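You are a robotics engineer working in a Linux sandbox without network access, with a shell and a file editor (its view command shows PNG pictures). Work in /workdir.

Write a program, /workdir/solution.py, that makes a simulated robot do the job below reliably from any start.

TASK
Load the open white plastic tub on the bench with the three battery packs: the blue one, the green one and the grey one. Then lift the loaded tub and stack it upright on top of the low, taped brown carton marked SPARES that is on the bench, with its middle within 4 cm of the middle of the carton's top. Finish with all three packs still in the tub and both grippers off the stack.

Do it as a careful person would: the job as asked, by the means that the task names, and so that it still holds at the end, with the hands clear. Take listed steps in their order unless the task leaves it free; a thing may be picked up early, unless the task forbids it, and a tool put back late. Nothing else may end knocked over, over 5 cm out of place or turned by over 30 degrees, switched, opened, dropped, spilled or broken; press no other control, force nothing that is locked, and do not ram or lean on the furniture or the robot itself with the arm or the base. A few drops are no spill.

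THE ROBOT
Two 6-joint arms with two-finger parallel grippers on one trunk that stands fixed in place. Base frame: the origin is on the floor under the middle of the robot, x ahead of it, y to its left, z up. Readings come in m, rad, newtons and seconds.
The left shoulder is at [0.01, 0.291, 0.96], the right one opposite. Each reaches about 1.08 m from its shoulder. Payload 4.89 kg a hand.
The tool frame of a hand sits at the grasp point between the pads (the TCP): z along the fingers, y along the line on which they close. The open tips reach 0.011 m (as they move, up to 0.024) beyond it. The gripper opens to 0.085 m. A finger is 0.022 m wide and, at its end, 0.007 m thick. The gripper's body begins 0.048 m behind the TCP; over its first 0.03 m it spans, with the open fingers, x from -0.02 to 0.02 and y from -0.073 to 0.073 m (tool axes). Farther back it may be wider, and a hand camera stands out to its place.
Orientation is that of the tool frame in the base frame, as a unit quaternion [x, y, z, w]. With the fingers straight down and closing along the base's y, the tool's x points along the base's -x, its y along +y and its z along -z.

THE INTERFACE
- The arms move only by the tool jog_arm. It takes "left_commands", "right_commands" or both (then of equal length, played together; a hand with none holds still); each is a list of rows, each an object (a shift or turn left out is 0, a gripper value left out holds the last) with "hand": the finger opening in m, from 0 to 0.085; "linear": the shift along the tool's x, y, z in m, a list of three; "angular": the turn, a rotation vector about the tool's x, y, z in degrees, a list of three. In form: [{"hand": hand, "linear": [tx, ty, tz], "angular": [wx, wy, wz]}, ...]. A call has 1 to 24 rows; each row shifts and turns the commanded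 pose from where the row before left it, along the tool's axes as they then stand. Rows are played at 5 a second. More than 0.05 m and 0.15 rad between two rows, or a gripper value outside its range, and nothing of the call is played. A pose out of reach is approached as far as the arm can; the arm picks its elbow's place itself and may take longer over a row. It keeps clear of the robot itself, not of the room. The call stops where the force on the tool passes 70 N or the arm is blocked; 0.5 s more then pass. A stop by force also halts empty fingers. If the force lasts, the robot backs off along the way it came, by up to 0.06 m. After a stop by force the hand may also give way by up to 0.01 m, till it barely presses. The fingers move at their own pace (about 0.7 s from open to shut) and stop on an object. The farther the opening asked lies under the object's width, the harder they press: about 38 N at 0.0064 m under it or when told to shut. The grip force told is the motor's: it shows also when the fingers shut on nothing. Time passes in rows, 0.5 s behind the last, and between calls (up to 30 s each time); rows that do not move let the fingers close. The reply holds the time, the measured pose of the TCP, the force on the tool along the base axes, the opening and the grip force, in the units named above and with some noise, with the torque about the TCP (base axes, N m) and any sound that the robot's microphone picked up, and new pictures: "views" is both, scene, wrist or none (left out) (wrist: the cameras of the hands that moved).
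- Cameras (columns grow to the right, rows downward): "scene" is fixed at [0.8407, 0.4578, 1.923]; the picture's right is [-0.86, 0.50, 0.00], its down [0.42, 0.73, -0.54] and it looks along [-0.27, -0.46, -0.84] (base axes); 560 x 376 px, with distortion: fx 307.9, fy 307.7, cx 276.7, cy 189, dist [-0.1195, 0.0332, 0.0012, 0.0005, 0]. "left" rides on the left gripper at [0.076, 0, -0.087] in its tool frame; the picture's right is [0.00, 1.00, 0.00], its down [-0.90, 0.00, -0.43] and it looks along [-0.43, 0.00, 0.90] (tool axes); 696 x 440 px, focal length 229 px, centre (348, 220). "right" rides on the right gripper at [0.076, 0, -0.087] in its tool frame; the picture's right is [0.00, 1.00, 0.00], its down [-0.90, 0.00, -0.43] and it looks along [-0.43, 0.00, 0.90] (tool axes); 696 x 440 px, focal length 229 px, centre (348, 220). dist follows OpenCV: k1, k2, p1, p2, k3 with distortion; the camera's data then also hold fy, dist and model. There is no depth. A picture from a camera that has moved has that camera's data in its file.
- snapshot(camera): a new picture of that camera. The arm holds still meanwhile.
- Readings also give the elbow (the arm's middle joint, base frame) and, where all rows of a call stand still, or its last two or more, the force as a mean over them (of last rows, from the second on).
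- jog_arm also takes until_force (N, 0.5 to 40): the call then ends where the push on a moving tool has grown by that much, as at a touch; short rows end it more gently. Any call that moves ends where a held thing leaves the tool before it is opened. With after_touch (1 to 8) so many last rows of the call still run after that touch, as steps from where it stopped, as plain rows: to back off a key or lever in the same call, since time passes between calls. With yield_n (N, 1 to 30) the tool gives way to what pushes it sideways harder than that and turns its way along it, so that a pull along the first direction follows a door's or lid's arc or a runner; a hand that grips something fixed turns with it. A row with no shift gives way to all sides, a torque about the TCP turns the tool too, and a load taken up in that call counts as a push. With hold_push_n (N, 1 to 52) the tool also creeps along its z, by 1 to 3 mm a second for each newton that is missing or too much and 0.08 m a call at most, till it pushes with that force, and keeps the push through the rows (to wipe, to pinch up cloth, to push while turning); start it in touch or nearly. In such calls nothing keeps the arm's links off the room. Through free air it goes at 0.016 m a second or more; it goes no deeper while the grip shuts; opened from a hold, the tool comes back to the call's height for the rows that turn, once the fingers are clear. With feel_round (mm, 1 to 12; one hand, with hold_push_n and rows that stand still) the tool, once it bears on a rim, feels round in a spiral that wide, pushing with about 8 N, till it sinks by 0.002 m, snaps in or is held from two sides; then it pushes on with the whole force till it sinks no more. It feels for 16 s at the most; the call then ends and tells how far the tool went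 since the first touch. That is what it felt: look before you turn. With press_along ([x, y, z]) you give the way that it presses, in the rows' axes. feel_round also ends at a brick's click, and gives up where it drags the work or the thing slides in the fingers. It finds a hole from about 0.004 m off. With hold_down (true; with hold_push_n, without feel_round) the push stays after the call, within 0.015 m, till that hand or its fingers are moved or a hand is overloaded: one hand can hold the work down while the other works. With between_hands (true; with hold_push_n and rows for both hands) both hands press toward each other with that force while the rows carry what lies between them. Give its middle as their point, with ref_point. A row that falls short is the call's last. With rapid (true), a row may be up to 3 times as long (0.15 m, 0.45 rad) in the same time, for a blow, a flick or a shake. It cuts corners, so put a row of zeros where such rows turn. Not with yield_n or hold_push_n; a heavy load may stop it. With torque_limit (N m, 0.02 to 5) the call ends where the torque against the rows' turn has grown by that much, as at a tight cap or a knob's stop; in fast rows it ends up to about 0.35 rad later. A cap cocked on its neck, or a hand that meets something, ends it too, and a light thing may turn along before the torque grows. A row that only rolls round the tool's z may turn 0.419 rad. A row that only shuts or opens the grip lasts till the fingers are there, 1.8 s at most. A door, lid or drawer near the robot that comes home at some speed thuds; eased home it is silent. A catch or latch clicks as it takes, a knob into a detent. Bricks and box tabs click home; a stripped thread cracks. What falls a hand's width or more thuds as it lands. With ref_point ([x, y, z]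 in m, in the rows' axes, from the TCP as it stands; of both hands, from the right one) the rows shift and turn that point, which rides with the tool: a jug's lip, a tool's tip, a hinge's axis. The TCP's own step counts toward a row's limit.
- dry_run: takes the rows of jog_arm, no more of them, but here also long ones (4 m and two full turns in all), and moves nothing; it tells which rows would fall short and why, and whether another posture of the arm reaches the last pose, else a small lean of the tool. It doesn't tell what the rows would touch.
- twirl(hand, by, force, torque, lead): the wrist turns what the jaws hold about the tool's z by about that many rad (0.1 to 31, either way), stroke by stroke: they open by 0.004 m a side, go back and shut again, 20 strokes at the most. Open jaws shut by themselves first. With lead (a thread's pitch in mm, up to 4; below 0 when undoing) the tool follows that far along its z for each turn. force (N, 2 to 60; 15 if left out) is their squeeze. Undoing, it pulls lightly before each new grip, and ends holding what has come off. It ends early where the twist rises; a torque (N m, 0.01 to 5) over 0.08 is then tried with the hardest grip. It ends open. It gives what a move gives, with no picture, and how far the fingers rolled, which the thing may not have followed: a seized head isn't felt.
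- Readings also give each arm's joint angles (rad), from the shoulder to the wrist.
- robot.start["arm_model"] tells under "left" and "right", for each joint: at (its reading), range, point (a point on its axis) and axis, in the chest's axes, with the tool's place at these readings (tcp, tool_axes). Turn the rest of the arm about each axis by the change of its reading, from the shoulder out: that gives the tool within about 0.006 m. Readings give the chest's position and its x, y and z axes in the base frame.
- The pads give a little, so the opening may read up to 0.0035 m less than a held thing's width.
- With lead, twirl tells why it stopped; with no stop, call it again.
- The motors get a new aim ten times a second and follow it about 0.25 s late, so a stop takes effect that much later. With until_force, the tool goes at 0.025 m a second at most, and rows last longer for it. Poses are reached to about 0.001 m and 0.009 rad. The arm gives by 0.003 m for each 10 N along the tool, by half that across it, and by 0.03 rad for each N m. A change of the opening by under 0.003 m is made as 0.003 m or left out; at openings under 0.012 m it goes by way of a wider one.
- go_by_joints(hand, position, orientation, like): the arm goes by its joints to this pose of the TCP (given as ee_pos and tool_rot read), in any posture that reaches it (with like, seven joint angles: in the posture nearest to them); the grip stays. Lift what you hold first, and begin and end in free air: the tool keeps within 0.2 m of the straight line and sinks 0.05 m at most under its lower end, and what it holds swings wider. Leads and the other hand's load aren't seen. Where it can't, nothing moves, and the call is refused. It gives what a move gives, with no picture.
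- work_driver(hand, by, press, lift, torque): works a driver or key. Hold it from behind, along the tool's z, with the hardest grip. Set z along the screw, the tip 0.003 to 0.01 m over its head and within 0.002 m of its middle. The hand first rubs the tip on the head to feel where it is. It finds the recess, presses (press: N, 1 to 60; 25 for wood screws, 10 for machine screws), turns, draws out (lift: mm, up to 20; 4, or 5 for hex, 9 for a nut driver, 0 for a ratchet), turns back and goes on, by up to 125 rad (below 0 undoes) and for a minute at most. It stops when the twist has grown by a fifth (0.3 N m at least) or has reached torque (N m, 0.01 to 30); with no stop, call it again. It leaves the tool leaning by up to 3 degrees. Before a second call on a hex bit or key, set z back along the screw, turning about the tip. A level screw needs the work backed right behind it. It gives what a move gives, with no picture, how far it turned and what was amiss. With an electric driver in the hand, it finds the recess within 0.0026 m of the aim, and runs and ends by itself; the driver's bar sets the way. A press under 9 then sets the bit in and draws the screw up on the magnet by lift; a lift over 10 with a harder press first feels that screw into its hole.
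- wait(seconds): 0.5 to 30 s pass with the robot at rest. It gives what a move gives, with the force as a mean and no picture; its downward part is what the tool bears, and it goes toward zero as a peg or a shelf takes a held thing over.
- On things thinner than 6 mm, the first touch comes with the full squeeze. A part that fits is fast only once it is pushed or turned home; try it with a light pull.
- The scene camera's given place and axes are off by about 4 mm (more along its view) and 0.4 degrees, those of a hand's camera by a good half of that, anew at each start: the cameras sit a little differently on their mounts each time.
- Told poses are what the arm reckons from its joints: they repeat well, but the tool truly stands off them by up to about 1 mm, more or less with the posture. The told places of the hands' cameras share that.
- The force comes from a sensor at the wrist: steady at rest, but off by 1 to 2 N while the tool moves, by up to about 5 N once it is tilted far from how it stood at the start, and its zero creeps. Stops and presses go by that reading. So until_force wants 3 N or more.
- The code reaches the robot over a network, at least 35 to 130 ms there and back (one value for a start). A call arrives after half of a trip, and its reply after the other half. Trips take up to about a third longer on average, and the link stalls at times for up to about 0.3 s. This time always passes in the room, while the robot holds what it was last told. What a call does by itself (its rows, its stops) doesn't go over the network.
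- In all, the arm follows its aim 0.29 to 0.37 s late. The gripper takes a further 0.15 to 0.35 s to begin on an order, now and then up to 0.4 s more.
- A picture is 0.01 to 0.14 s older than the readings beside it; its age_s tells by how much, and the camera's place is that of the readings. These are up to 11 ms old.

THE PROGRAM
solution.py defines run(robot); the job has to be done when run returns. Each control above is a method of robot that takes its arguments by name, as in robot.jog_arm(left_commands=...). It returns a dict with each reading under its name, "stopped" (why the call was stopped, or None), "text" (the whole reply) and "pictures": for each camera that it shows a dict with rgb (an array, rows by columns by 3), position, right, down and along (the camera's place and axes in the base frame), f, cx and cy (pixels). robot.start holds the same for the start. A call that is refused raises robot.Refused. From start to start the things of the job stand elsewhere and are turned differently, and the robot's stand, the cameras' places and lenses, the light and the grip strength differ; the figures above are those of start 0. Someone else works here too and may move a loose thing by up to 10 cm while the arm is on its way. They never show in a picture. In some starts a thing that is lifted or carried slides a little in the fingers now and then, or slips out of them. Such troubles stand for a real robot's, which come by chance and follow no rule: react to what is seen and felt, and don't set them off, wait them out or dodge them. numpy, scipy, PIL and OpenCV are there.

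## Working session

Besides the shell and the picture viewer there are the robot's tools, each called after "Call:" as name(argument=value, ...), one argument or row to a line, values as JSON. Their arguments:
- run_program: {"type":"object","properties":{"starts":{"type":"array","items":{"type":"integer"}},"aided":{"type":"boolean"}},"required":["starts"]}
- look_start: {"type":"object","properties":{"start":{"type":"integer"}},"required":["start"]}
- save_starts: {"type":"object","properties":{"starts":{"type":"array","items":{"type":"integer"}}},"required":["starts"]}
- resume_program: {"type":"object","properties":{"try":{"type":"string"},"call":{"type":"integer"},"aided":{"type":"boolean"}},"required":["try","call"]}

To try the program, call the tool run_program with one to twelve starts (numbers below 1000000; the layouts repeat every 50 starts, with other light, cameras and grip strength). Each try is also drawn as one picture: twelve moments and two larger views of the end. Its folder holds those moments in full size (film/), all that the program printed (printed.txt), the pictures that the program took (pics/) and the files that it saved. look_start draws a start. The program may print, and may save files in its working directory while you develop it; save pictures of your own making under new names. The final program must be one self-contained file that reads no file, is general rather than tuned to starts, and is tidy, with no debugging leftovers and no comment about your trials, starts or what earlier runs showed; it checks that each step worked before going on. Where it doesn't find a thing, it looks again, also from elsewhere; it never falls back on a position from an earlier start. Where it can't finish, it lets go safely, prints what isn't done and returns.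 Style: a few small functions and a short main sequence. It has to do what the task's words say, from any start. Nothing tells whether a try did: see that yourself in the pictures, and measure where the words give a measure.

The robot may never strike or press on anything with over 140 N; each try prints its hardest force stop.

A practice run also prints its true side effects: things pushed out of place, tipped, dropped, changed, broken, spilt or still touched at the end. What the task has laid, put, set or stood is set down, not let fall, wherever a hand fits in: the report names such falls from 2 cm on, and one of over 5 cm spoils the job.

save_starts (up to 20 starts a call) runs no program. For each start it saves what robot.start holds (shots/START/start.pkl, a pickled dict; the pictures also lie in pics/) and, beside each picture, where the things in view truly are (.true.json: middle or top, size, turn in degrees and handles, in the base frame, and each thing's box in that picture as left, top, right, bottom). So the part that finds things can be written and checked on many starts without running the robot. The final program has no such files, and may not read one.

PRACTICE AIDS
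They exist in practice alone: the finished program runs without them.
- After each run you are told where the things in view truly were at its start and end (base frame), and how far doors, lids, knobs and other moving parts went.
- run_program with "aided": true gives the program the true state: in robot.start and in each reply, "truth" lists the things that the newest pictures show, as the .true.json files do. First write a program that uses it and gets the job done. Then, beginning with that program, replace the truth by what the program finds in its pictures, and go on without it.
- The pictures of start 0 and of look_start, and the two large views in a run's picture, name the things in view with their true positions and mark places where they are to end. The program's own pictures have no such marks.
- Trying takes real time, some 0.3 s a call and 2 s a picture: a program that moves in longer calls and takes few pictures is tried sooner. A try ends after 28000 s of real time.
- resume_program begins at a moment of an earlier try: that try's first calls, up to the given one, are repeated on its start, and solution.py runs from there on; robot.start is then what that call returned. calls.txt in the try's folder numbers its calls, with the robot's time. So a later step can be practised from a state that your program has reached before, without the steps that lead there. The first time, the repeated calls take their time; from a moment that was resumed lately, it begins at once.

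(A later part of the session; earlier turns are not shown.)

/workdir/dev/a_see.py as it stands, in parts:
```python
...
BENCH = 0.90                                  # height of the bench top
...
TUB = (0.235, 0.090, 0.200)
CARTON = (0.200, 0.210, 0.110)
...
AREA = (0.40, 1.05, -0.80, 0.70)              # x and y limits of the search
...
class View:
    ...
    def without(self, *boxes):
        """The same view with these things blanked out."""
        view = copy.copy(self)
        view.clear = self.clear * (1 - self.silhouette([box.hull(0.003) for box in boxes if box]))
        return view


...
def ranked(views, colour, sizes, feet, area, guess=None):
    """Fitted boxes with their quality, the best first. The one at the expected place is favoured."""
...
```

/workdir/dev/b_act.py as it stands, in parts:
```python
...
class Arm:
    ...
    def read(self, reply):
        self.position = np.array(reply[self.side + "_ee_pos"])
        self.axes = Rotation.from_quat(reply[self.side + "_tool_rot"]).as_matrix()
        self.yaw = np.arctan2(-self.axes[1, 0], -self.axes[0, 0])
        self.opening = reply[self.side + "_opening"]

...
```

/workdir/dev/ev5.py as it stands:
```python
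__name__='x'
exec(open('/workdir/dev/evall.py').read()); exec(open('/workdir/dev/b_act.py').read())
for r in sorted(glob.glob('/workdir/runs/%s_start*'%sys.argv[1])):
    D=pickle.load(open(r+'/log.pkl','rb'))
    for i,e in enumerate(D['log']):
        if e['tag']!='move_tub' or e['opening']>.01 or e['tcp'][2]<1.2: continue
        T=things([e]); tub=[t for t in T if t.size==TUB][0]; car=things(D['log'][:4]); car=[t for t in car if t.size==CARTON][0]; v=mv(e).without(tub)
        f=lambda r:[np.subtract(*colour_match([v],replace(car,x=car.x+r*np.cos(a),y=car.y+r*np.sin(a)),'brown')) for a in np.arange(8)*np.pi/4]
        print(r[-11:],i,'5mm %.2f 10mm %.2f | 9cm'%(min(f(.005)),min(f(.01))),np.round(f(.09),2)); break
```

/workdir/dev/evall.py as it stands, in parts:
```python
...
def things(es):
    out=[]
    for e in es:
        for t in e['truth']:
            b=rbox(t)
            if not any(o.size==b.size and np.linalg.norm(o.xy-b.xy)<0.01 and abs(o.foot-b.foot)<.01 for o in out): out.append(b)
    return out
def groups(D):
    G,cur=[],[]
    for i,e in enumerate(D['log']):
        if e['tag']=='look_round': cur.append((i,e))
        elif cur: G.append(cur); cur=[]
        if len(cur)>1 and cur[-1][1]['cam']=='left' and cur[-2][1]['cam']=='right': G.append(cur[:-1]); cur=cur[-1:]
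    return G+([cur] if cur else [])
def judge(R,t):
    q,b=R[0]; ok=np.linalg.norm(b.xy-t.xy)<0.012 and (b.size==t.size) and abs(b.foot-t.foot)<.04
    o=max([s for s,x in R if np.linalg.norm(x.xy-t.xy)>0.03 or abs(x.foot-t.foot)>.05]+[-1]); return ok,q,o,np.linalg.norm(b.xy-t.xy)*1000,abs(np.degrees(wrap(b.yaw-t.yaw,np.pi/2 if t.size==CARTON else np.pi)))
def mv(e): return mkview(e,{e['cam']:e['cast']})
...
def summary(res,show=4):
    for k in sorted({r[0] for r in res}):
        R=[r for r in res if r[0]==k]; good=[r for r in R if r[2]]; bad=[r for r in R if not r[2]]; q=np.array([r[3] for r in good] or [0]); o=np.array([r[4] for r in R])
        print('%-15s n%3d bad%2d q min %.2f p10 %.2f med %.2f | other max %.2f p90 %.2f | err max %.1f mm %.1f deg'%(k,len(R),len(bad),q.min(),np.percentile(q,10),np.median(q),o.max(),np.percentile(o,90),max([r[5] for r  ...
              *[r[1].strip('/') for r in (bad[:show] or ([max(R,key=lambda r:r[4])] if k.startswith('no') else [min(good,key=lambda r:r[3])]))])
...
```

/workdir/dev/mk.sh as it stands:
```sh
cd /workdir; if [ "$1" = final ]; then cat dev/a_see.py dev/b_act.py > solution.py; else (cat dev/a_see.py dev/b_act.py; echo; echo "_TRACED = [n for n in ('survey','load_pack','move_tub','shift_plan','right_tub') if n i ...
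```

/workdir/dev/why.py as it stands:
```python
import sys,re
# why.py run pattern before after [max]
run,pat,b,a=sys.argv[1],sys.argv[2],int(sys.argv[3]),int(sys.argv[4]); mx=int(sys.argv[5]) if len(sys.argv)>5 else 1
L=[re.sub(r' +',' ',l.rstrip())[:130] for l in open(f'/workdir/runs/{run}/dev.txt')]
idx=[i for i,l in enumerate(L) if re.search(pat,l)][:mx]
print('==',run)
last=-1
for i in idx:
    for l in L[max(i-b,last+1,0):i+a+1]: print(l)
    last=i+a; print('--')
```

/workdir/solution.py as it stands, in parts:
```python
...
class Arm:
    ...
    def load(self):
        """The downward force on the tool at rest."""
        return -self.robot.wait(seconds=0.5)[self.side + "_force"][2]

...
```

View /tmp/m.png

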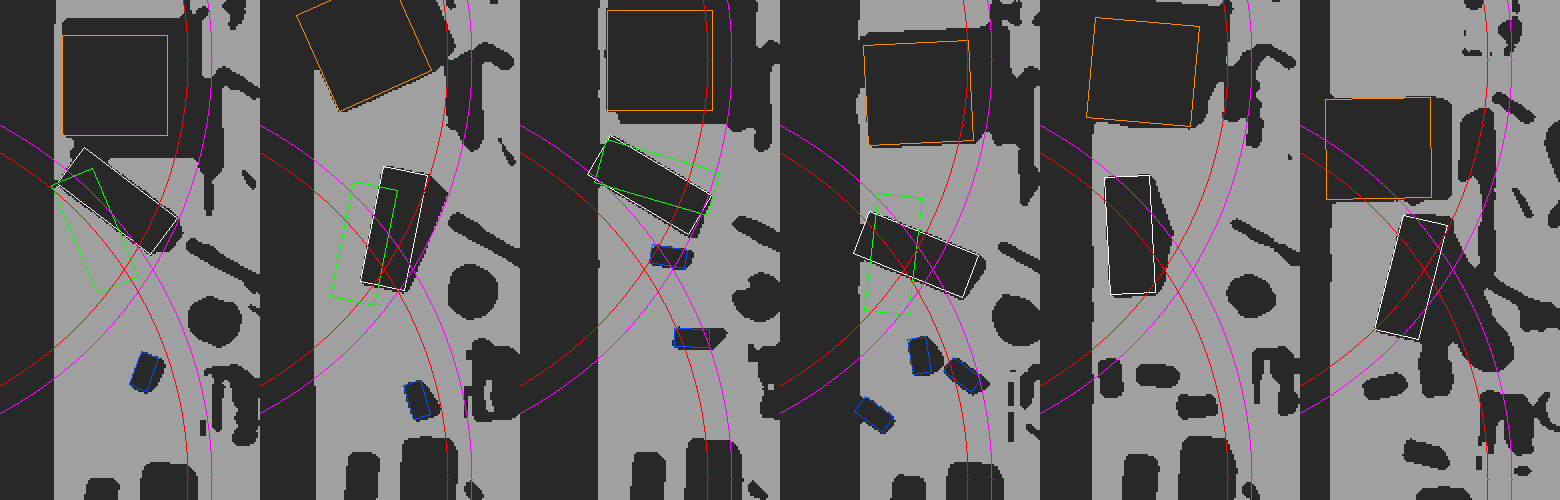

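```bash
cd /workdir; (python3 dev/ev5.py 009; python3 dev/ev5.py 010; python3 dev/ev5.py 008) | sort -k6 -n | sed -n '1,6p;$p'; cat > dev/evc.py <<'E'
import sys; args=sys.argv[1:]
exec(open('/workdir/dev/evall.py').read().split("if __name__")[0])
def job(r):
    D=pickle.load(open(r+'/log.pkl','rb')); G=groups(D); out=[]; T0=things([e for _,e in G[0]]); car=[t for t in T0 if t.size==CARTON][0]
    for g in (G[0],G[-1]):
        es=[e for _,e in g]; T=things(es); tub=[t for t in T if t.size==TUB][0]; V=[mv(e).without(tub) for e in es]; up=tub.foot>1
        out.append(('carton'+'^'*up,r[-11:],*judge(ranked(V,'brown',[CARTON],(BENCH,),AREA,car if up else None),car)))
    return out
runs=sorted(r for p in args for r in glob.glob(f'/workdir/runs/{p}_start*') if os.path.exists(r+'/log.pkl'))
summary(sum(Pool().map(job,runs,1),[]))
E
python3 dev/evc.py 008 009 010; sh dev/mk.sh
```

```text
008_start10 28 5mm 0.64 10mm 0.26 | 9cm [ 0.   -0.78  0.08  0.24  0.22  0.05  0.47 -0.96]
010_start30 28 5mm 0.37 10mm 0.27 | 9cm [ 0.21  0.37  0.01  0.    0.    0.    0.2  -0.01]
/008_start6 32 5mm 0.46 10mm 0.32 | 9cm [ 0.26  0.39  0.29  0.    0.   -0.19  0.14  0.11]
/008_start7 29 5mm 0.59 10mm 0.36 | 9cm [0.46 0.38 0.05 0.   0.   0.   0.24 0.13]
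009_start12 33 5mm 0.77 10mm 0.51 | 9cm [ 0.32  0.15  0.31 -0.92  0.    0.   -0.16  0.08]
/008_start4 55 5mm 0.72 10mm 0.55 | 9cm [0.14 0.22 0.15 0.   0.   0.   0.38 0.13]
009_start22 49 5mm 0.89 10mm 0.77 | 9cm [ 0.38 -1.    0.    0.   -0.2   0.2   0.24  0.11]
carton          n 44 bad 0 q min 0.67 p10 0.74 med 0.82 | other max 0.71 p90 0.50 | err max 6.5 mm 0.9 deg 009_start21
carton^         n 28 bad 0 q min 0.66 p10 0.72 med 0.88 | other max 0.43 p90 0.40 | err max 8.1 mm 1.6 deg 008_start10
```

```bash
cd /workdir; sed -i 's/^summary(sum(Pool().map(job,runs,1),\[\]))/R=sum(Pool().map(job,runs,1),[]); summary(R); print([(r[1],round(r[3],2),round(r[4],2)) for r in sorted(R,key=lambda r:r[3]-r[4])[:5]])/' dev/evc.py; python3 dev/evc.py 008 009 010 | tail -1
```

```text
[('/008_start5', np.float64(0.79), np.float64(0.63)), ('/008_start6', np.float64(0.89), np.float64(0.71)), ('010_start24', np.float64(0.74), np.float64(0.52)), ('/008_start3', np.float64(0.73), np.float64(0.47)), ('010_start32', np.float64(0.77), np.float64(0.5))]
```

Call:
run_program(
  starts=[29,32,35,36,37,38,39,50,51,52,53,54],
  aided=true,
)

```text
start 29: the program ran to its end; ended at 276 s after 130 calls; force stops 0; side effects: none; picture: runs/013_start29/film.png
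truly, at the start (base frame, m): battery pack middle [0.627, 0.1, 0.927], turned 71.0 degrees; storage tub middle [0.708, -0.083, 1.0], turned 101.0 degrees; battery pack middle [0.754, 0.26, 0.927], turned -107.0 degrees; battery pack middle [0.612, 0.217, 0.927], turned -83.0 degrees; cardboard box middle [0.648, -0.454, 0.955], turned 156.0 degrees
truly, at the end (base frame, m): battery pack middle [0.656, -0.495, 1.041], turned 12.0 degrees; storage tub middle [0.651, -0.453, 1.109], turned 101.0 degrees; cardboard box middle [0.648, -0.454, 0.955], turned 156.0 degrees; vice jaw middle [0.561, 0.62, 0.97], slid to 0.0 (shut 0.0, open 0.08); vice screw bar middle [0.486, 0.62, 0.946], turned to 0.0 degrees (shut 0.0, open 200.0); sanding block middle [0.64, 0.41, 0.915], turned -85.0 degrees; hand brush middle [0.828, -0.29, 0.939], turned -90.0 degrees
truly, parts that move: servo tester switch slides from 0 (shut) to 10 (open) mm: 0 at the start, 0 to 0 on the way, 0 at the end; vice jaw slides from 0 (shut) to 80 (open) mm: 0 at the start, 0 to 0 on the way, 0 at the end; servo dial turns from 0 (shut) to 120 (open) degrees: 0 at the start, 0 to 0 on the way, 0 at the end; sweep key slides from 0 (shut) to 2 (open) mm: -0 at the start, -0 to -0 on the way, -0 at the end; servo horn turns from -70 (shut) to 70 (open) degrees: 22 at the start, 22 to 22 on the way, 22 at the end; vice screw bar turns from 0 (shut) to 200 (open) degrees: 0 at the start, 0 to 0 on the way, 0 at the end; test key slides from 0 (shut) to 2 (open) mm: -0 at the start, -0 to -0 on the way, -0 at the end; output key slides from 0 (shut) to 2 (open) mm: -0 at the start, -0 to -0 on the way, -0 at the end
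Done: the loaded tub stands on the carton.

start 32: the program ran to its end; ended at 882 s after 443 calls; force stops 0; side effects: white tub tipped; white tub on the floor; white tub was dropped, not set down; storage tub was let fall 87 cm into its place; picture: runs/013_start32/film.png
truly, at the start (base frame, m): battery pack middle [0.581, 0.003, 0.927], turned -175.0 degrees; storage tub middle [0.675, -0.138, 1.0], turned -143.0 degrees; battery pack middle [0.728, 0.203, 0.927], turned -69.0 degrees; battery pack middle [0.643, 0.154, 0.927], turned -29.0 degrees; cardboard box middle [0.67, -0.37, 0.955], turned -90.0 degrees
truly, at the end (base frame, m): battery pack middle [0.274, 0.07, 0.018], turned 35.0 degrees; storage tub middle [0.352, 0.017, 0.121], turned -50.0 degrees; battery pack middle [0.255, 0.125, 0.018], turned -144.0 degrees; cardboard box middle [0.67, -0.37, 0.955], turned -90.0 degrees; vice jaw middle [0.561, 0.67, 0.97], slid to 0.0 (shut 0.0, open 0.08); vice screw bar middle [0.486, 0.67, 0.946], turned to 0.0 degrees (shut 0.0, open 200.0); sanding block middle [0.64, 0.46, 0.915], turned -85.0 degrees
truly, parts that move: servo tester switch slides from 0 (shut) to 10 (open) mm: 0 at the start, 0 to 0 on the way, 0 at the end; servo dial turns from 0 (shut) to 120 (open) degrees: 0 at the start, 0 to 0 on the way, 0 at the end; sweep key slides from 0 (shut) to 2 (open) mm: -0 at the start, -0 to -0 on the way, -0 at the end; servo horn turns from -70 (shut) to 70 (open) degrees: 22 at the start, 22 to 22 on the way, 22 at the end; vice jaw slides from 0 (shut) to 80 (open) mm: 0 at the start, 0 to 0 on the way, 0 at the end; voltage dial turns from 0 (shut) to 120 (open) degrees: 0 at the start, 0 to 0 on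 the way, 0 at the end; vice screw bar turns from 0 (shut) to 200 (open) degrees: 0 at the start, 0 to 0 on the way, 0 at the end; test key slides from 0 (shut) to 2 (open) mm: -0 at the start, -0 to -0 on the way, -0 at the end
Setback: stopped in row 5 (left hand): the held thing left the tool; the commanded pose is now the measured one
Setback: stopped in row 5 (right hand): the held thing left the tool; the commanded pose is now the measured one
Setback: stopped in row 5 (right hand): the held thing left the tool; the commanded pose is now the measured one
Setback: stopped in row 5 (right hand): the held thing left the tool; the commanded pose is now the measured one
Setback: the tub is not to be seen upright
Setback: the tub is not to be seen upright
Setback: the tub is not to be seen upright
Setback: the tub is not to be seen upright
Setback: the tub is not to be seen upright
Setback: the tub is not to be seen upright
Setback: the tub is not to be seen upright
Setback: the tub is not to be seen upright
Setback: the tub is not to be seen upright
Setback: the tub is not to be seen upright
Not done: the tub was not seen to stand on the carton.

start 35: the program ran to its end; ended at 270 s after 129 calls; force stops 0; side effects: none; picture: runs/013_start35/film.png
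truly, at the start (base frame, m): battery pack middle [0.703, 0.055, 0.927], turned 63.0 degrees; storage tub middle [0.649, -0.155, 1.0], turned -116.0 degrees; battery pack middle [0.727, 0.208, 0.927], turned 18.0 degrees; battery pack middle [0.558, 0.162, 0.927], turned -109.0 degrees; cardboard box middle [0.599, -0.484, 0.955], turned 83.0 degrees
truly, at the end (base frame, m): storage tub middle [0.599, -0.485, 1.109], turned -116.0 degrees; cardboard box middle [0.599, -0.484, 0.955], turned 83.0 degrees; vice jaw middle [0.511, 0.62, 0.97], slid to 0.0 (shut 0.0, open 0.08); vice screw bar middle [0.436, 0.62, 0.946], turned to 0.0 degrees (shut 0.0, open 200.0); sanding block middle [0.59, 0.41, 0.915], turned -85.0 degrees; hand brush middle [0.778, -0.29, 0.939], turned -90.0 degrees; drive gear middle [0.805, 0.05, 0.907], turned -90.0 degrees
truly, parts that move: servo tester switch slides from 0 (shut) to 10 (open) mm: 0 at the start, 0 to 0 on the way, 0 at the end; servo dial turns from 0 (shut) to 120 (open) degrees: 0 at the start, 0 to 0 on the way, 0 at the end; sweep key slides from 0 (shut) to 2 (open) mm: -0 at the start, -0 to -0 on the way, -0 at the end; servo horn turns from -70 (shut) to 70 (open) degrees: 22 at the start, 22 to 22 on the way, 22 at the end; vice jaw slides from 0 (shut) to 80 (open) mm: 0 at the start, 0 to 0 on the way, 0 at the end; voltage dial turns from 0 (shut) to 120 (open) degrees: 0 at the start, 0 to 0 on the way, 0 at the end; vice screw bar turns from 0 (shut) to 200 (open) degrees: 0 at the start, 0 to 0 on the way, 0 at the end; test key slides from 0 (shut) to 2 (open) mm: -0 at the start, -0 to -0 on the way, -0 at the end
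Done: the loaded tub stands on the carton.

start 36: the program ran to its end; ended at 344 s after 158 calls; force stops 0; side effects: none; picture: runs/013_start36/film.png
truly, at the start (base frame, m): battery pack middle [0.694, 0.18, 0.927], turned -178.0 degrees; storage tub middle [0.78, -0.187, 1.0], turned -93.0 degrees; battery pack middle [0.803, 0.299, 0.927], turned -63.0 degrees; battery pack middle [0.723, 0.301, 0.927], turned 67.0 degrees; cardboard box middle [0.72, -0.437, 0.955], turned -6.0 degrees
truly, at the end (base frame, m): battery pack middle [0.721, -0.441, 1.041], turned 177.0 degrees; storage tub middle [0.719, -0.438, 1.11], turned -93.0 degrees; battery pack middle [0.718, -0.48, 1.041], turned -3.0 degrees; battery pack middle [0.726, -0.395, 1.041], turned -3.0 degrees; cardboard box middle [0.72, -0.437, 0.955], turned -6.0 degrees; vice screw bar middle [0.536, 0.72, 0.946], turned to 0.0 degrees (shut 0.0, open 200.0); vice jaw middle [0.611, 0.72, 0.97], slid to 0.0 (shut 0.0, open 0.08); hand brush middle [0.878, -0.19, 0.939], turned -90.0 degrees; sanding block middle [0.69, 0.51, 0.915], turned -85.0 degrees
truly, parts that move: servo dial turns from 0 (shut) to 120 (open) degrees: 0 at the start, 0 to 0 on the way, 0 at the end; servo tester switch slides from 0 (shut) to 10 (open) mm: 0 at the start, 0 to 0 on the way, 0 at the end; sweep key slides from 0 (shut) to 2 (open) mm: -0 at the start, -0 to -0 on the way, -0 at the end; servo horn turns from -70 (shut) to 70 (open) degrees: 22 at the start, 22 to 22 on the way, 22 at the end; vice screw bar turns from 0 (shut) to 200 (open) degrees: 0 at the start, 0 to 0 on the way, 0 at the end; vice jaw slides from 0 (shut) to 80 (open) mm: 0 at the start, 0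 to 0 on the way, 0 at the end; test key slides from 0 (shut) to 2 (open) mm: -0 at the start, -0 to -0 on the way, -0 at the end; flux remover bottle trigger turns from 0 (shut) to 20 (open) degrees: -0 at the start, -0 to -0 on the way, -0 at the end
Setback: the blue thing has moved
Done: the loaded tub stands on the carton.

start 37: the program ran to its end; ended at 268 s after 131 calls; force stops 0; side effects: none; picture: runs/013_start37/film.png
truly, at the start (base frame, m): battery pack middle [0.561, 0.149, 0.927], turned 119.0 degrees; storage tub middle [0.597, -0.211, 1.0], turned 27.0 degrees; battery pack middle [0.692, 0.278, 0.927], turned -156.0 degrees; battery pack middle [0.676, 0.148, 0.927], turned -25.0 degrees; cardboard box middle [0.612, -0.446, 0.955], turned 6.0 degrees
truly, at the end (base frame, m): storage tub middle [0.611, -0.447, 1.11], turned 72.0 degrees; cardboard box middle [0.612, -0.446, 0.955], turned 6.0 degrees; vice jaw middle [0.511, 0.67, 0.97], slid to 0.0 (shut 0.0, open 0.08); vice screw bar middle [0.436, 0.67, 0.946], turned to 0.0 degrees (shut 0.0, open 200.0); hand brush middle [0.778, -0.24, 0.939], turned -90.0 degrees; sanding block middle [0.59, 0.46, 0.915], turned -85.0 degrees; screwdriver middle [0.856, -0.223, 0.906], turned -119.0 degrees
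truly, parts that move: servo tester switch slides from 0 (shut) to 10 (open) mm: 0 at the start, 0 to 0 on the way, 0 at the end; servo dial turns from 0 (shut) to 120 (open) degrees: 0 at the start, 0 to 0 on the way, 0 at the end; sweep key slides from 0 (shut) to 2 (open) mm: -0 at the start, -0 to -0 on the way, -0 at the end; servo horn turns from -70 (shut) to 70 (open) degrees: 22 at the start, 22 to 22 on the way, 22 at the end; voltage dial turns from 0 (shut) to 120 (open) degrees: 0 at the start, 0 to 0 on the way, 0 at the end; output key slides from 0 (shut) to 2 (open) mm: -0 at the start, -0 to -0 on the way, -0 at the end; vice jaw slides from 0 (shut) to 80 (open) mm: 0 at the start, 0 to 0 on the way, 0 at the end; vice screw bar turns from 0 (shut) to 200 (open) degrees: 0 at the start, 0 to 0 on the way, 0 at the end
Done: the loaded tub stands on the carton.

start 38: the program ran to its end; ended at 217 s after 102 calls; force stops 0; side effects: none; picture: runs/013_start38/film.png
truly, at the start (base frame, m): battery pack middle [0.577, -0.016, 0.927], turned -167.0 degrees; storage tub middle [0.721, -0.082, 1.0], turned 101.0 degrees; battery pack middle [0.726, 0.123, 0.927], turned -118.0 degrees; battery pack middle [0.577, 0.286, 0.927], turned -94.0 degrees; cardboard box middle [0.638, -0.388, 0.955], turned 12.0 degrees
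truly, at the end (base frame, m): storage tub middle [0.637, -0.39, 1.11], turned 101.0 degrees; cardboard box middle [0.638, -0.388, 0.955], turned 12.0 degrees; vice jaw middle [0.561, 0.62, 0.97], slid to 0.0 (shut 0.0, open 0.08); vice screw bar middle [0.486, 0.62, 0.946], turned to 0.0 degrees (shut 0.0, open 200.0); sanding block middle [0.64, 0.41, 0.915], turned -85.0 degrees; hand brush middle [0.828, -0.29, 0.939], turned -90.0 degrees
truly, parts that move: servo tester switch slides from 0 (shut) to 10 (open) mm: 0 at the start, 0 to 0 on the way, 0 at the end; vice jaw slides from 0 (shut) to 80 (open) mm: 0 at the start, 0 to 0 on the way, 0 at the end; servo dial turns from 0 (shut) to 120 (open) degrees: 0 at the start, 0 to 0 on the way, 0 at the end; sweep key slides from 0 (shut) to 2 (open) mm: -0 at the start, -0 to -0 on the way, -0 at the end; servo horn turns from -70 (shut) to 70 (open) degrees: 22 at the start, 22 to 22 on the way, 22 at the end; vice screw bar turns from 0 (shut) to 200 (open) degrees: 0 at the start, 0 to 0 on the way, 0 at the end; test key slides from 0 (shut) to 2 (open) mm: -0 at the start, -0 to -0 on the way, -0 at the end; output key slides from 0 (shut) to 2 (open) mm: -0 at the start, -0 to -0 on the way, -0 at the end
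Done: the loaded tub stands on the carton.

start 39: the program ran to its end; ended at 245 s after 116 calls; force stops 0; side effects: none; picture: runs/013_start39/film.png
truly, at the start (base frame, m): battery pack middle [0.69, 0.115, 0.927], turned 62.0 degrees; storage tub middle [0.661, -0.062, 1.0], turned 98.0 degrees; battery pack middle [0.766, 0.256, 0.927], turned -139.0 degrees; battery pack middle [0.691, 0.336, 0.927], turned -13.0 degrees; cardboard box middle [0.658, -0.334, 0.955], turned -85.0 degrees
truly, at the end (base frame, m): battery pack middle [0.654, -0.293, 1.041], turned -172.0 degrees; storage tub middle [0.658, -0.336, 1.11], turned 98.0 degrees; battery pack middle [0.666, -0.38, 1.041], turned -173.0 degrees; battery pack middle [0.656, -0.339, 1.041], turned 6.0 degrees; cardboard box middle [0.658, -0.334, 0.955], turned -84.0 degrees; vice jaw middle [0.561, 0.67, 0.97], slid to 0.0 (shut 0.0, open 0.08); vice screw bar middle [0.486, 0.67, 0.946], turned to 0.0 degrees (shut 0.0, open 200.0); sanding block middle [0.64, 0.46, 0.915], turned -85.0 degrees; hand brush middle [0.828, -0.24, 0.939], turned -90.0 degrees
truly, parts that move: servo tester switch slides from 0 (shut) to 10 (open) mm: 0 at the start, 0 to 0 on the way, 0 at the end; servo dial turns from 0 (shut) to 120 (open) degrees: 0 at the start, 0 to 0 on the way, 0 at the end; sweep key slides from 0 (shut) to 2 (open) mm: -0 at the start, -0 to -0 on the way, -0 at the end; servo horn turns from -70 (shut) to 70 (open) degrees: 22 at the start, 22 to 22 on the way, 22 at the end; vice jaw slides from 0 (shut) to 80 (open) mm: 0 at the start, 0 to 0 on the way, 0 at the end; voltage dial turns from 0 (shut) to 120 (open) degrees: 0 at the start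, 0 to 0 on the way, 0 at the end; vice screw bar turns from 0 (shut) to 200 (open) degrees: 0 at the start, 0 to 0 on the way, 0 at the end; test key slides from 0 (shut) to 2 (open) mm: -0 at the start, -0 to -0 on the way, -0 at the end
Done: the loaded tub stands on the carton.

start 50: the program ran to its end; ended at 572 s after 270 calls; force stops 0; side effects: none; picture: runs/013_start50/film.png
truly, at the start (base frame, m): battery pack middle [0.624, 0.136, 0.927], turned -63.0 degrees; storage tub middle [0.748, 0.042, 1.0], turned 95.0 degrees; battery pack middle [0.829, 0.288, 0.927], turned 130.0 degrees; battery pack middle [0.679, 0.282, 0.927], turned -77.0 degrees; cardboard box middle [0.688, -0.365, 0.955], turned -83.0 degrees
truly, at the end (base frame, m): storage tub middle [0.687, -0.37, 1.109], turned 79.0 degrees; battery pack middle [0.68, -0.412, 1.041], turned 170.0 degrees; cardboard box middle [0.688, -0.365, 0.955], turned -83.0 degrees; vice screw bar middle [0.536, 0.67, 0.946], turned to 0.0 degrees (shut 0.0, open 200.0); vice jaw middle [0.611, 0.67, 0.97], slid to 0.0 (shut 0.0, open 0.08); sanding block middle [0.69, 0.46, 0.915], turned -85.0 degrees; hand brush middle [0.878, -0.241, 0.939], turned -90.0 degrees
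truly, parts that move: servo tester switch slides from 0 (shut) to 10 (open) mm: 0 at the start, 0 to 0 on the way, 0 at the end; sweep key slides from 0 (shut) to 2 (open) mm: -0 at the start, -0 to -0 on the way, -0 at the end; vice jaw slides from 0 (shut) to 80 (open) mm: 0 at the start, 0 to 0 on the way, 0 at the end; servo dial turns from 0 (shut) to 120 (open) degrees: 0 at the start, 0 to 0 on the way, 0 at the end; servo horn turns from -70 (shut) to 70 (open) degrees: 22 at the start, 22 to 22 on the way, 22 at the end; vice screw bar turns from 0 (shut) to 200 (open) degrees: 0 at the start, 0 to 0 on the way, 0 at the end; test key slides from 0 (shut) to 2 (open) mm: -0 at the start, -0 to -0 on the way, -0 at the end; voltage dial turns from 0 (shut) to 120 (open) degrees: 0 at the start, 0 to 0 on the way, 0 at the end
Setback: stopped in row 8 (left hand): the held thing left the tool; the commanded pose is now the measured one
Setback: the green pack is gone
Setback: stopped in row 5 (right hand): the held thing left the tool; the commanded pose is now the measured one
Done: the loaded tub stands on the carton.

start 51: the program ran to its end; ended at 357 s after 166 calls; force stops 0; side effects: none; picture: runs/013_start51/film.png
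truly, at the start (base frame, m): battery pack middle [0.634, 0.059, 0.927], turned -116.0 degrees; storage tub middle [0.656, -0.182, 1.0], turned 81.0 degrees; battery pack middle [0.777, 0.185, 0.927], turned 66.0 degrees; battery pack middle [0.668, 0.231, 0.927], turned -88.0 degrees; cardboard box middle [0.69, -0.444, 0.955], turned -97.0 degrees
truly, at the end (base frame, m): battery pack middle [0.694, -0.439, 1.041], turned 6.0 degrees; storage tub middle [0.692, -0.439, 1.11], turned 96.0 degrees; battery pack middle [0.687, -0.396, 1.041], turned -174.0 degrees; battery pack middle [0.695, -0.481, 1.041], turned 6.0 degrees; cardboard box middle [0.69, -0.444, 0.955], turned -97.0 degrees; vice screw bar middle [0.536, 0.62, 0.946], turned to 0.0 degrees (shut 0.0, open 200.0); vice jaw middle [0.611, 0.62, 0.97], slid to 0.0 (shut 0.0, open 0.08); sanding block middle [0.69, 0.41, 0.915], turned -85.0 degrees
truly, parts that move: vice jaw slides from 0 (shut) to 80 (open) mm: 0 at the start, 0 to 0 on the way, 0 at the end; servo tester switch slides from 0 (shut) to 10 (open) mm: 0 at the start, 0 to 0 on the way, 0 at the end; vice screw bar turns from 0 (shut) to 200 (open) degrees: 0 at the start, 0 to 0 on the way, 0 at the end; servo dial turns from 0 (shut) to 120 (open) degrees: 0 at the start, 0 to 0 on the way, 0 at the end; sweep key slides from 0 (shut) to 2 (open) mm: -0 at the start, -0 to -0 on the way, -0 at the end; test key slides from 0 (shut) to 2 (open) mm: -0 at the start, -0 to -0 on the way, -0 at the end; servo horn turns from -70 (shut) to 70 (open) degrees: 22 at the start, 22 to 22 on the way, 22 at the end; output key slides from 0 (shut) to 2 (open) mm: -0 at the start, -0 to -0 on the way, -0 at the end
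Setback: the tub holds only 2 packs
Done: the loaded tub stands on the carton.

start 52: the program ran to its end; ended at 281 s after 129 calls; force stops 0; side effects: none; picture: runs/013_start52/film.png
truly, at the start (base frame, m): battery pack middle [0.672, 0.2, 0.927], turned 61.0 degrees; storage tub middle [0.685, 0.001, 1.0], turned -64.0 degrees; battery pack middle [0.777, 0.324, 0.927], turned -4.0 degrees; battery pack middle [0.607, 0.306, 0.927], turned 179.0 degrees; cardboard box middle [0.636, -0.399, 0.955], turned 81.0 degrees
truly, at the end (base frame, m): battery pack middle [0.618, -0.359, 1.041], turned -155.0 degrees; storage tub middle [0.635, -0.4, 1.109], turned -64.0 degrees; battery pack middle [0.654, -0.445, 1.031], turned 27.0 degrees; battery pack middle [0.66, -0.435, 1.077], turned -153.0 degrees; cardboard box middle [0.636, -0.399, 0.955], turned 81.0 degrees; vice jaw middle [0.561, 0.67, 0.97], slid to 0.0 (shut 0.0, open 0.08); vice screw bar middle [0.486, 0.67, 0.946], turned to 0.0 degrees (shut 0.0, open 200.0); sanding block middle [0.64, 0.46, 0.915], turned -85.0 degrees; hand brush middle [0.828, -0.24, 0.939], turned -90.0 degrees
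truly, parts that move: servo tester switch slides from 0 (shut) to 10 (open) mm: 0 at the start, 0 to 0 on the way, 0 at the end; servo dial turns from 0 (shut) to 120 (open) degrees: 0 at the start, 0 to 0 on the way, 0 at the end; vice jaw slides from 0 (shut) to 80 (open) mm: 0 at the start, 0 to 0 on the way, 0 at the end; voltage dial turns from 0 (shut) to 120 (open) degrees: 0 at the start, 0 to 0 on the way, 0 at the end; sweep key slides from 0 (shut) to 2 (open) mm: -0 at the start, -0 to -0 on the way, -0 at the end; servo horn turns from -70 (shut) to 70 (open) degrees: 22 at the start, 22 to 22 on the way, 22 at the end; vice screw bar turns from 0 (shut) to 200 (open) degrees: 0 at the start, 0 to 0 on the way, 0 at the end; test key slides from 0 (shut) to 2 (open) mm: -0 at the start, -0 to -0 on the way, -0 at the end
Setback: the grey thing has moved
Done: the loaded tub stands on the carton.

start 53: the program ran to its end; ended at 244 s after 117 calls; force stops 0; side effects: none; picture: runs/013_start53/film.png
truly, at the start (base frame, m): battery pack middle [0.688, 0.232, 0.927], turned 51.0 degrees; storage tub middle [0.71, -0.108, 1.0], turned -140.0 degrees; battery pack middle [0.775, 0.193, 0.927], turned -117.0 degrees; battery pack middle [0.731, 0.336, 0.927], turned -17.0 degrees; cardboard box middle [0.72, -0.37, 0.955], turned -90.0 degrees
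truly, at the end (base frame, m): storage tub middle [0.717, -0.371, 1.11], turned -95.0 degrees; cardboard box middle [0.72, -0.37, 0.955], turned -90.0 degrees; vice screw bar middle [0.536, 0.67, 0.946], turned to 0.0 degrees (shut 0.0, open 200.0); vice jaw middle [0.611, 0.67, 0.97], slid to 0.0 (shut 0.0, open 0.08); sanding block middle [0.69, 0.46, 0.915], turned -85.0 degrees; hand brush middle [0.878, -0.241, 0.939], turned -90.0 degrees
truly, parts that move: servo tester switch slides from 0 (shut) to 10 (open) mm: 0 at the start, 0 to 0 on the way, 0 at the end; sweep key slides from 0 (shut) to 2 (open) mm: -0 at the start, -0 to -0 on the way, -0 at the end; vice jaw slides from 0 (shut) to 80 (open) mm: 0 at the start, 0 to 0 on the way, 0 at the end; servo dial turns from 0 (shut) to 120 (open) degrees: 0 at the start, 0 to 0 on the way, 0 at the end; servo horn turns from -70 (shut) to 70 (open) degrees: 22 at the start, 22 to 22 on the way, 22 at the end; vice screw bar turns from 0 (shut) to 200 (open) degrees: 0 at the start, 0 to 0 on the way, 0 at the end; test key slides from 0 (shut) to 2 (open) mm: -0 at the start, -0 to -0 on the way, -0 at the end; voltage dial turns from 0 (shut) to 120 (open) degrees: 0 at the start, 0 to 0 on the way, 0 at the end
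Done: the loaded tub stands on the carton.

start 54: the program ran to its end; ended at 288 s after 131 calls; force stops 0; side effects: none; picture: runs/013_start54/film.png
truly, at the start (base frame, m): battery pack middle [0.663, 0.12, 0.927], turned -121.0 degrees; storage tub middle [0.658, -0.059, 1.0], turned 115.0 degrees; battery pack middle [0.733, 0.24, 0.927], turned -151.0 degrees; battery pack middle [0.636, 0.348, 0.927], turned -157.0 degrees; cardboard box middle [0.65, -0.452, 0.955], turned 174.0 degrees
truly, at the end (base frame, m): battery pack middle [0.629, -0.415, 1.041], turned 25.0 degrees; storage tub middle [0.648, -0.455, 1.109], turned 115.0 degrees; battery pack middle [0.649, -0.455, 1.041], turned -155.0 degrees; cardboard box middle [0.65, -0.452, 0.955], turned 174.0 degrees; vice jaw middle [0.561, 0.67, 0.97], slid to 0.0 (shut 0.0, open 0.08); vice screw bar middle [0.486, 0.67, 0.946], turned to 0.0 degrees (shut 0.0, open 200.0); sanding block middle [0.64, 0.46, 0.915], turned -85.0 degrees; hand brush middle [0.828, -0.24, 0.939], turned -90.0 degrees
truly, parts that move: servo tester switch slides from 0 (shut) to 10 (open) mm: 0 at the start, 0 to 0 on the way, 0 at the end; servo dial turns from 0 (shut) to 120 (open) degrees: 0 at the start, 0 to 0 on the way, 0 at the end; servo horn turns from -70 (shut) to 70 (open) degrees: 22 at the start, 22 to 22 on the way, 22 at the end; vice jaw slides from 0 (shut) to 80 (open) mm: 0 at the start, 0 to 0 on the way, 0 at the end; voltage dial turns from 0 (shut) to 120 (open) degrees: 0 at the start, 0 to 0 on the way, 0 at the end; sweep key slides from 0 (shut) to 2 (open) mm: -0 at the start, -0 to -0 on the way, -0 at the end; vice screw bar turns from 0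 (shut) to 200 (open) degrees: 0 at the start, 0 to 0 on the way, 0 at the end; test key slides from 0 (shut) to 2 (open) mm: -0 at the start, -0 to -0 on the way, -0 at the end
Done: the loaded tub stands on the carton.
```

```bash
cd /workdir; for d in runs/013_start*; do echo -n "${d#runs/013_start}: $(grep WEIGHT $d/dev.txt | awk '{printf "%s/%s ", $2,$4}') | "; done; echo; awk '/>> move_tub/{n++} n>=2' runs/013_start32/dev.txt | grep -v "TRUTH pack\|find\|look " | sed 's/ \+/ /g' | cut -c1-120 | head -64
```

```text
29: 5.30/2 6.64/3  | 32: 5.84/2 7.19/3 6.60/3 6.92/3  | 35: 5.81/2 6.77/3  | 36: 4.11/1 6.80/3  | 37: 5.45/2 6.58/3  | 38: 6.90/3  | 39: 2.64/0 6.41/3  | 50: 3.56/0 4.13/1 5.24/2 7.31/3  | 51: 3.62/1 6.23/3 7.05/0  | 52: 7.17/3  | 53: 3.56/0 6.69/3  | 54: 5.31/2 6.99/3  | 
>> move_tub []
 294.2 at r [0.5901, -0.05, 1.1297] 0.04 F [0.0, -0.5, 0.2] M [0.07, 0.01, 0.01]
 295.6 at r [0.5898, -0.05, 1.1553] 0.04 F [-0.1, -0.4, 0.2] M [0.07, -0.02, -0.01]
 300.6 at r [0.5901, -0.0501, 1.0748] 0.04 F [-0.2, -0.4, 0.5] M [0.06, -0.03, 0.01]
 302.1 at r [0.59, -0.0501, 1.0747] 0.0029 F [-0.5, -0.4, 0.1] M [0.11, 0.03, 0.0]
 302.1 TRUTH tub [0.631, -0.066, 1.0] -112.0 tilt 0 [0.9, 1.1]
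 303.4 at r [0.5903, -0.0509, 1.0997] 0.0029 F [0.5, 0.0, -7.4] M [0.09, 0.29, 0.0]
 303.4 TRUTH tub [0.63, -0.065, 1.024] -112.0 tilt 1 [0.922, 1.126]
 WEIGHT 7.19 loaded 3 stacking True
 306.0 jog_arm ['stopped in row 5 (right hand): the held thing left the tool; the commanded pose is now the measured one
 306.0 at r [0.5898, -0.0502, 1.1821] 0.0 F [-0.2, -0.6, -0.4] M [0.08, -0.03, 0.01]
 306.0 TRUTH tub [0.614, -0.058, 1.0] -112.0 tilt 0 [0.9, 1.1]
 306.9 at r [0.5898, -0.0503, 1.1826] 0.0 F [-0.2, -0.5, -0.5] M [0.07, -0.04, 0.0]
 308.4 at r [0.5898, -0.0503, 1.1826] 0.0349 F [0.0, -0.5, -0.3] M [0.07, -0.01, -0.01]
!! SETBACK move_tub stopped in row 5 (right hand): the held thing left the tool; the commanded pose is now the measured 
>> survey []
>> move_tub []
 362.2 at r [0.5749, -0.0431, 1.1295] 0.0403 F [-0.2, -0.6, -0.2] M [0.09, -0.03, 0.01]
 363.3 at r [0.5745, -0.0432, 1.1548] 0.0403 F [0.4, -0.4, -0.7] M [0.05, 0.06, 0.0]
 368.3 at r [0.5756, -0.0434, 1.0749] 0.0403 F [-0.5, -0.3, 0.2] M [0.04, -0.08, 0.0]
 369.8 at r [0.5754, -0.0434, 1.0747] 0.0029 F [-0.8, -0.2, 0.1] M [0.06, 0.04, 0.01]
 369.8 TRUTH tub [0.616, -0.059, 1.0] -112.0 tilt 0 [0.9, 1.1]
 370.9 at r [0.5755, -0.0433, 1.0992] 0.0029 F [0.0, -0.3, -7.1] M [0.14, 0.28, 0.0]
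 370.9 TRUTH tub [0.615, -0.058, 1.023] -112.0 tilt 1 [0.923, 1.124]
 372.0 TRUTH tub [0.616, -0.058, 1.025] -112.0 tilt 1 [0.924, 1.125]
 WEIGHT 6.60 loaded 3 stacking True
 373.6 jog_arm ['stopped in row 5 (right hand): the held thing left the tool; the commanded pose is now the measured one
 373.6 at r [0.5743, -0.0433, 1.1873] 0.0 F [-0.2, -0.3, -0.4] M [0.03, -0.04, 0.0]
 373.6 TRUTH tub [0.566, -0.045, 1.0] -111.0 tilt 0 [0.9, 1.1]
 374.5 at r [0.5744, -0.0432, 1.1873] 0.0 F [-0.4, -0.2, -0.5] M [0.02, -0.06, 0.0]
 376.0 at r [0.5744, -0.0432, 1.1873] 0.0349 F [-0.1, -0.2, -0.4] M [0.03, -0.01, 0.01]
!! SETBACK move_tub stopped in row 5 (right hand): the held thing left the tool; the commanded pose is now the measured 
>> survey []
>> move_tub []
 428.6 at r [0.5274, -0.0303, 1.1303] 0.0396 F [0.0, 0.2, 0.5] M [-0.03, 0.0, 0.02]
 429.7 at r [0.5274, -0.0304, 1.1552] 0.0396 F [-0.2, -0.4, -0.3] M [0.06, -0.03, 0.0]
 434.7 at r [0.5276, -0.0309, 1.0749] 0.0396 F [-0.3, -0.2, 0.4] M [0.03, -0.05, 0.02]
 436.2 at r [0.5271, -0.0309, 1.0748] 0.0029 F [-1.7, 0.1, 0.2] M [-0.05, 0.04, -0.01]
 436.2 TRUTH tub [0.568, -0.046, 1.0] -111.0 tilt 0 [0.9, 1.1]
 437.3 at r [0.5271, -0.0317, 1.0997] 0.0029 F [-0.5, -0.5, -7.3] M [0.17, 0.16, -0.01]
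 437.3 TRUTH tub [0.566, -0.046, 1.024] -111.0 tilt 1 [0.922, 1.126]
 438.4 TRUTH tub [0.567, -0.047, 1.024] -111.0 tilt 1 [0.922, 1.126]
 WEIGHT 6.92 loaded 3 stacking True
 439.9 jog_arm ['heard: thud, thud, thud', 'stopped in row 5 (right hand): the held thing left the tool; the commanded p
 439.9 at r [0.527, -0.0306, 1.1873] 0.0 F [-0.3, -0.1, -0.3] M [0.01, -0.04, 0.0]
 439.9 TRUTH tub [0.329, -0.021, 0.131] -43.0 tilt 162 [0.0, 0.263]
 440.8 at r [0.5269, -0.0305, 1.1873] 0.0 F [-0.1, -0.2, -0.3] M [0.03, -0.01, -0.01]
 440.8 TRUTH tub [0.344, 0.001, 0.123] -48.0 tilt 168 [0.0, 0.246]
 442.3 at r [0.5269, -0.0305, 1.1872] 0.0349 F [-0.2, -0.2, -0.3] M [0.03, -0.02, 0.0]
 442.3 TRUTH tub [0.352, 0.017, 0.121] -50.0 tilt 169 [0.0, 0.243]
!! SETBACK move_tub stopped in row 5 (right hand): the held thing left the tool; the commanded pose is now the measured 
>> survey []
!! SETBACK survey the tub is not to be seen upright
>> survey []
!! SETBACK survey the tub is not to be seen upright
>> survey []
!! SETBACK survey the tub is not to be seen upright
>> survey []
!! SETBACK survey the tub is not to be seen upright
>> survey []
!! SETBACK survey the tub is not to be seen upright
>> survey []
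!! SETBACK survey the tub is not to be seen upright
>> survey []
```

```bash
cd /workdir; cat > dev/slips.py <<'E'
import re,glob,sys,numpy as np
for run in sorted(r for p in sys.argv[1:] for r in glob.glob(f'runs/{p}_start*')):
    segs=[]
    for l in open(run+'/dev.txt'):
        if l.startswith('>>'): segs.append([l])
        elif segs: segs[-1].append(l)
    for s in segs:
        k=[i for i,l in enumerate(s) if 'left the tool' in l and 'jog_arm' in l]
        if not k: continue
        kind='tub' if 'move_tub' in s[0] else 'pack'
        A=[(i,eval(m[1]),float(m[2])) for i,l in enumerate(s) if (m:=re.search(r'at . (\[.*?\]) (\S+) F',l))]
        if not A: continue
        g=min([a for a in A if a[0]<k[0]],key=lambda a:a[1][2]); st=([a for a in A if a[0]>k[0]]+[None])[0]
        T=[(i,eval(m[1]),m[3]) for i,l in enumerate(s) if (m:=re.search(r'TRUTH +%s (\[.*?\]) (\S+) tilt (\S+)'%kind,l))]
        b=[t for t in T if t[0]<k[0]]; a=[t for t in T if t[0]>k[0]]
        if kind=='pack': b=[(0,g[1],0)]; a=sorted(a,key=lambda t:np.linalg.norm(np.subtract(t[1],g[1])[:2]))[:1]
        if not b: continue
        d=np.subtract((a or b)[-1][1],b[0][1])[:2]; n=np.subtract(g[1],b[0][1])[:2]; n=n/(np.linalg.norm(n)+1e-9)
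        print(run[5:],kind,'rise %.0f side %.0f'%((1000*(st[1][2]-g[1][2]),1000*np.linalg.norm(np.subtract(st[1],g[1])[:2])) if st else (-1,-1)),'moved %.0f'%(1000*np.linalg.norm(d)),'to wall %.0f'%(1000*d@n) if kind=='tub' else '','tilt',(a or b)[-1][2])
E
python3 dev/slips.py 008 009 010 013 | sort -k2,2 -s;  python3 dev/why.py 013_start50 "pack is gone" 7 0 | cut -c1-120
```

```text
009_start14 pack rise 108 side 1 moved 45  tilt 90
009_start14 pack rise 77 side 1 moved 4  tilt 90
009_start14 tub rise 130 side 2 moved 27 to wall 27 tilt 0
009_start14 tub rise 150 side 0 moved 43 to wall 43 tilt 0
== 013_start50
 143.1 at l [0.825, 0.2739, 1.1588] 0.0524 F [-0.3, 0.1, 0.5] M [-0.03, -0.04, -0.01]
 143.1 look 15 reach_pack left [0.825 0.2739 1.1588] yaw -55.9 0.0524
 find confirm green 1.02 other 0.00 (0.8273 0.2730 f0.8940 y-56.8 h0.055)
 150.5 at l [0.8261, 0.2738, 1.0004] 0.0524 F [0.0, -0.1, 0.7] M [0.02, 0.01, 0.01]
 150.5 TRUTH pack [0.808, 0.213, 0.927] 124.0 tilt 0 [0.9, 0.955]
 150.5 look 16 reach_pack left [0.8261 0.2738 1.0004] yaw -56.3 0.0524
 find confirm green 0.22 other 0.10 (0.7935 0.2417 f0.9041 y85.7 h0.055)
!! SETBACK load_pack the green pack is gone
--Traceback (most recent call last):
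  File "/workdir/dev/slips.py", line 13, in <module>
    g=min([a for a in A if a[0]<k[0]],key=lambda a:a[1][2]); st=([a for a in A if a[0]>k[0]]+[None])[0]
ValueError: min() iterable argument is empty
```

```bash
cd /workdir; sed -i 's/        if not A: continue/        if not [a for a in A if a[0]<k[0]]: continue/' dev/slips.py; python3 dev/slips.py 009 010 013 | sort -k2,2 -s
```

```text
009_start14 pack rise 108 side 1 moved 45  tilt 90
009_start14 pack rise 77 side 1 moved 4  tilt 90
009_start20 pack rise 85 side 1 moved 4  tilt 0
009_start22 pack rise 138 side 53 moved 66  tilt 90
009_start23 pack rise 93 side 1 moved 20  tilt 0
009_start23 pack rise 86 side 1 moved 10  tilt 0
009_start23 pack rise 141 side 0 moved 23  tilt 0
010_start31 pack rise 142 side 0 moved 21  tilt 0
010_start31 pack rise 226 side 94 moved 18  tilt 90
010_start31 pack rise 189 side 0 moved 0  tilt 0
010_start32 pack rise 77 side 0 moved 4  tilt 0
013_start32 pack rise 87 side 1 moved 5  tilt 0
013_start50 pack rise 141 side 0 moved 14  tilt 0
013_start50 pack rise 75 side 0 moved 6  tilt 0
009_start14 tub rise 130 side 2 moved 27 to wall 27 tilt 0
009_start14 tub rise 150 side 0 moved 43 to wall 43 tilt 0
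013_start32 tub rise 107 side 0 moved 19 to wall 19 tilt 0
013_start32 tub rise 113 side 1 moved 52 to wall 52 tilt 0
013_start32 tub rise 113 side 0 moved 225 to wall 224 tilt 169
```

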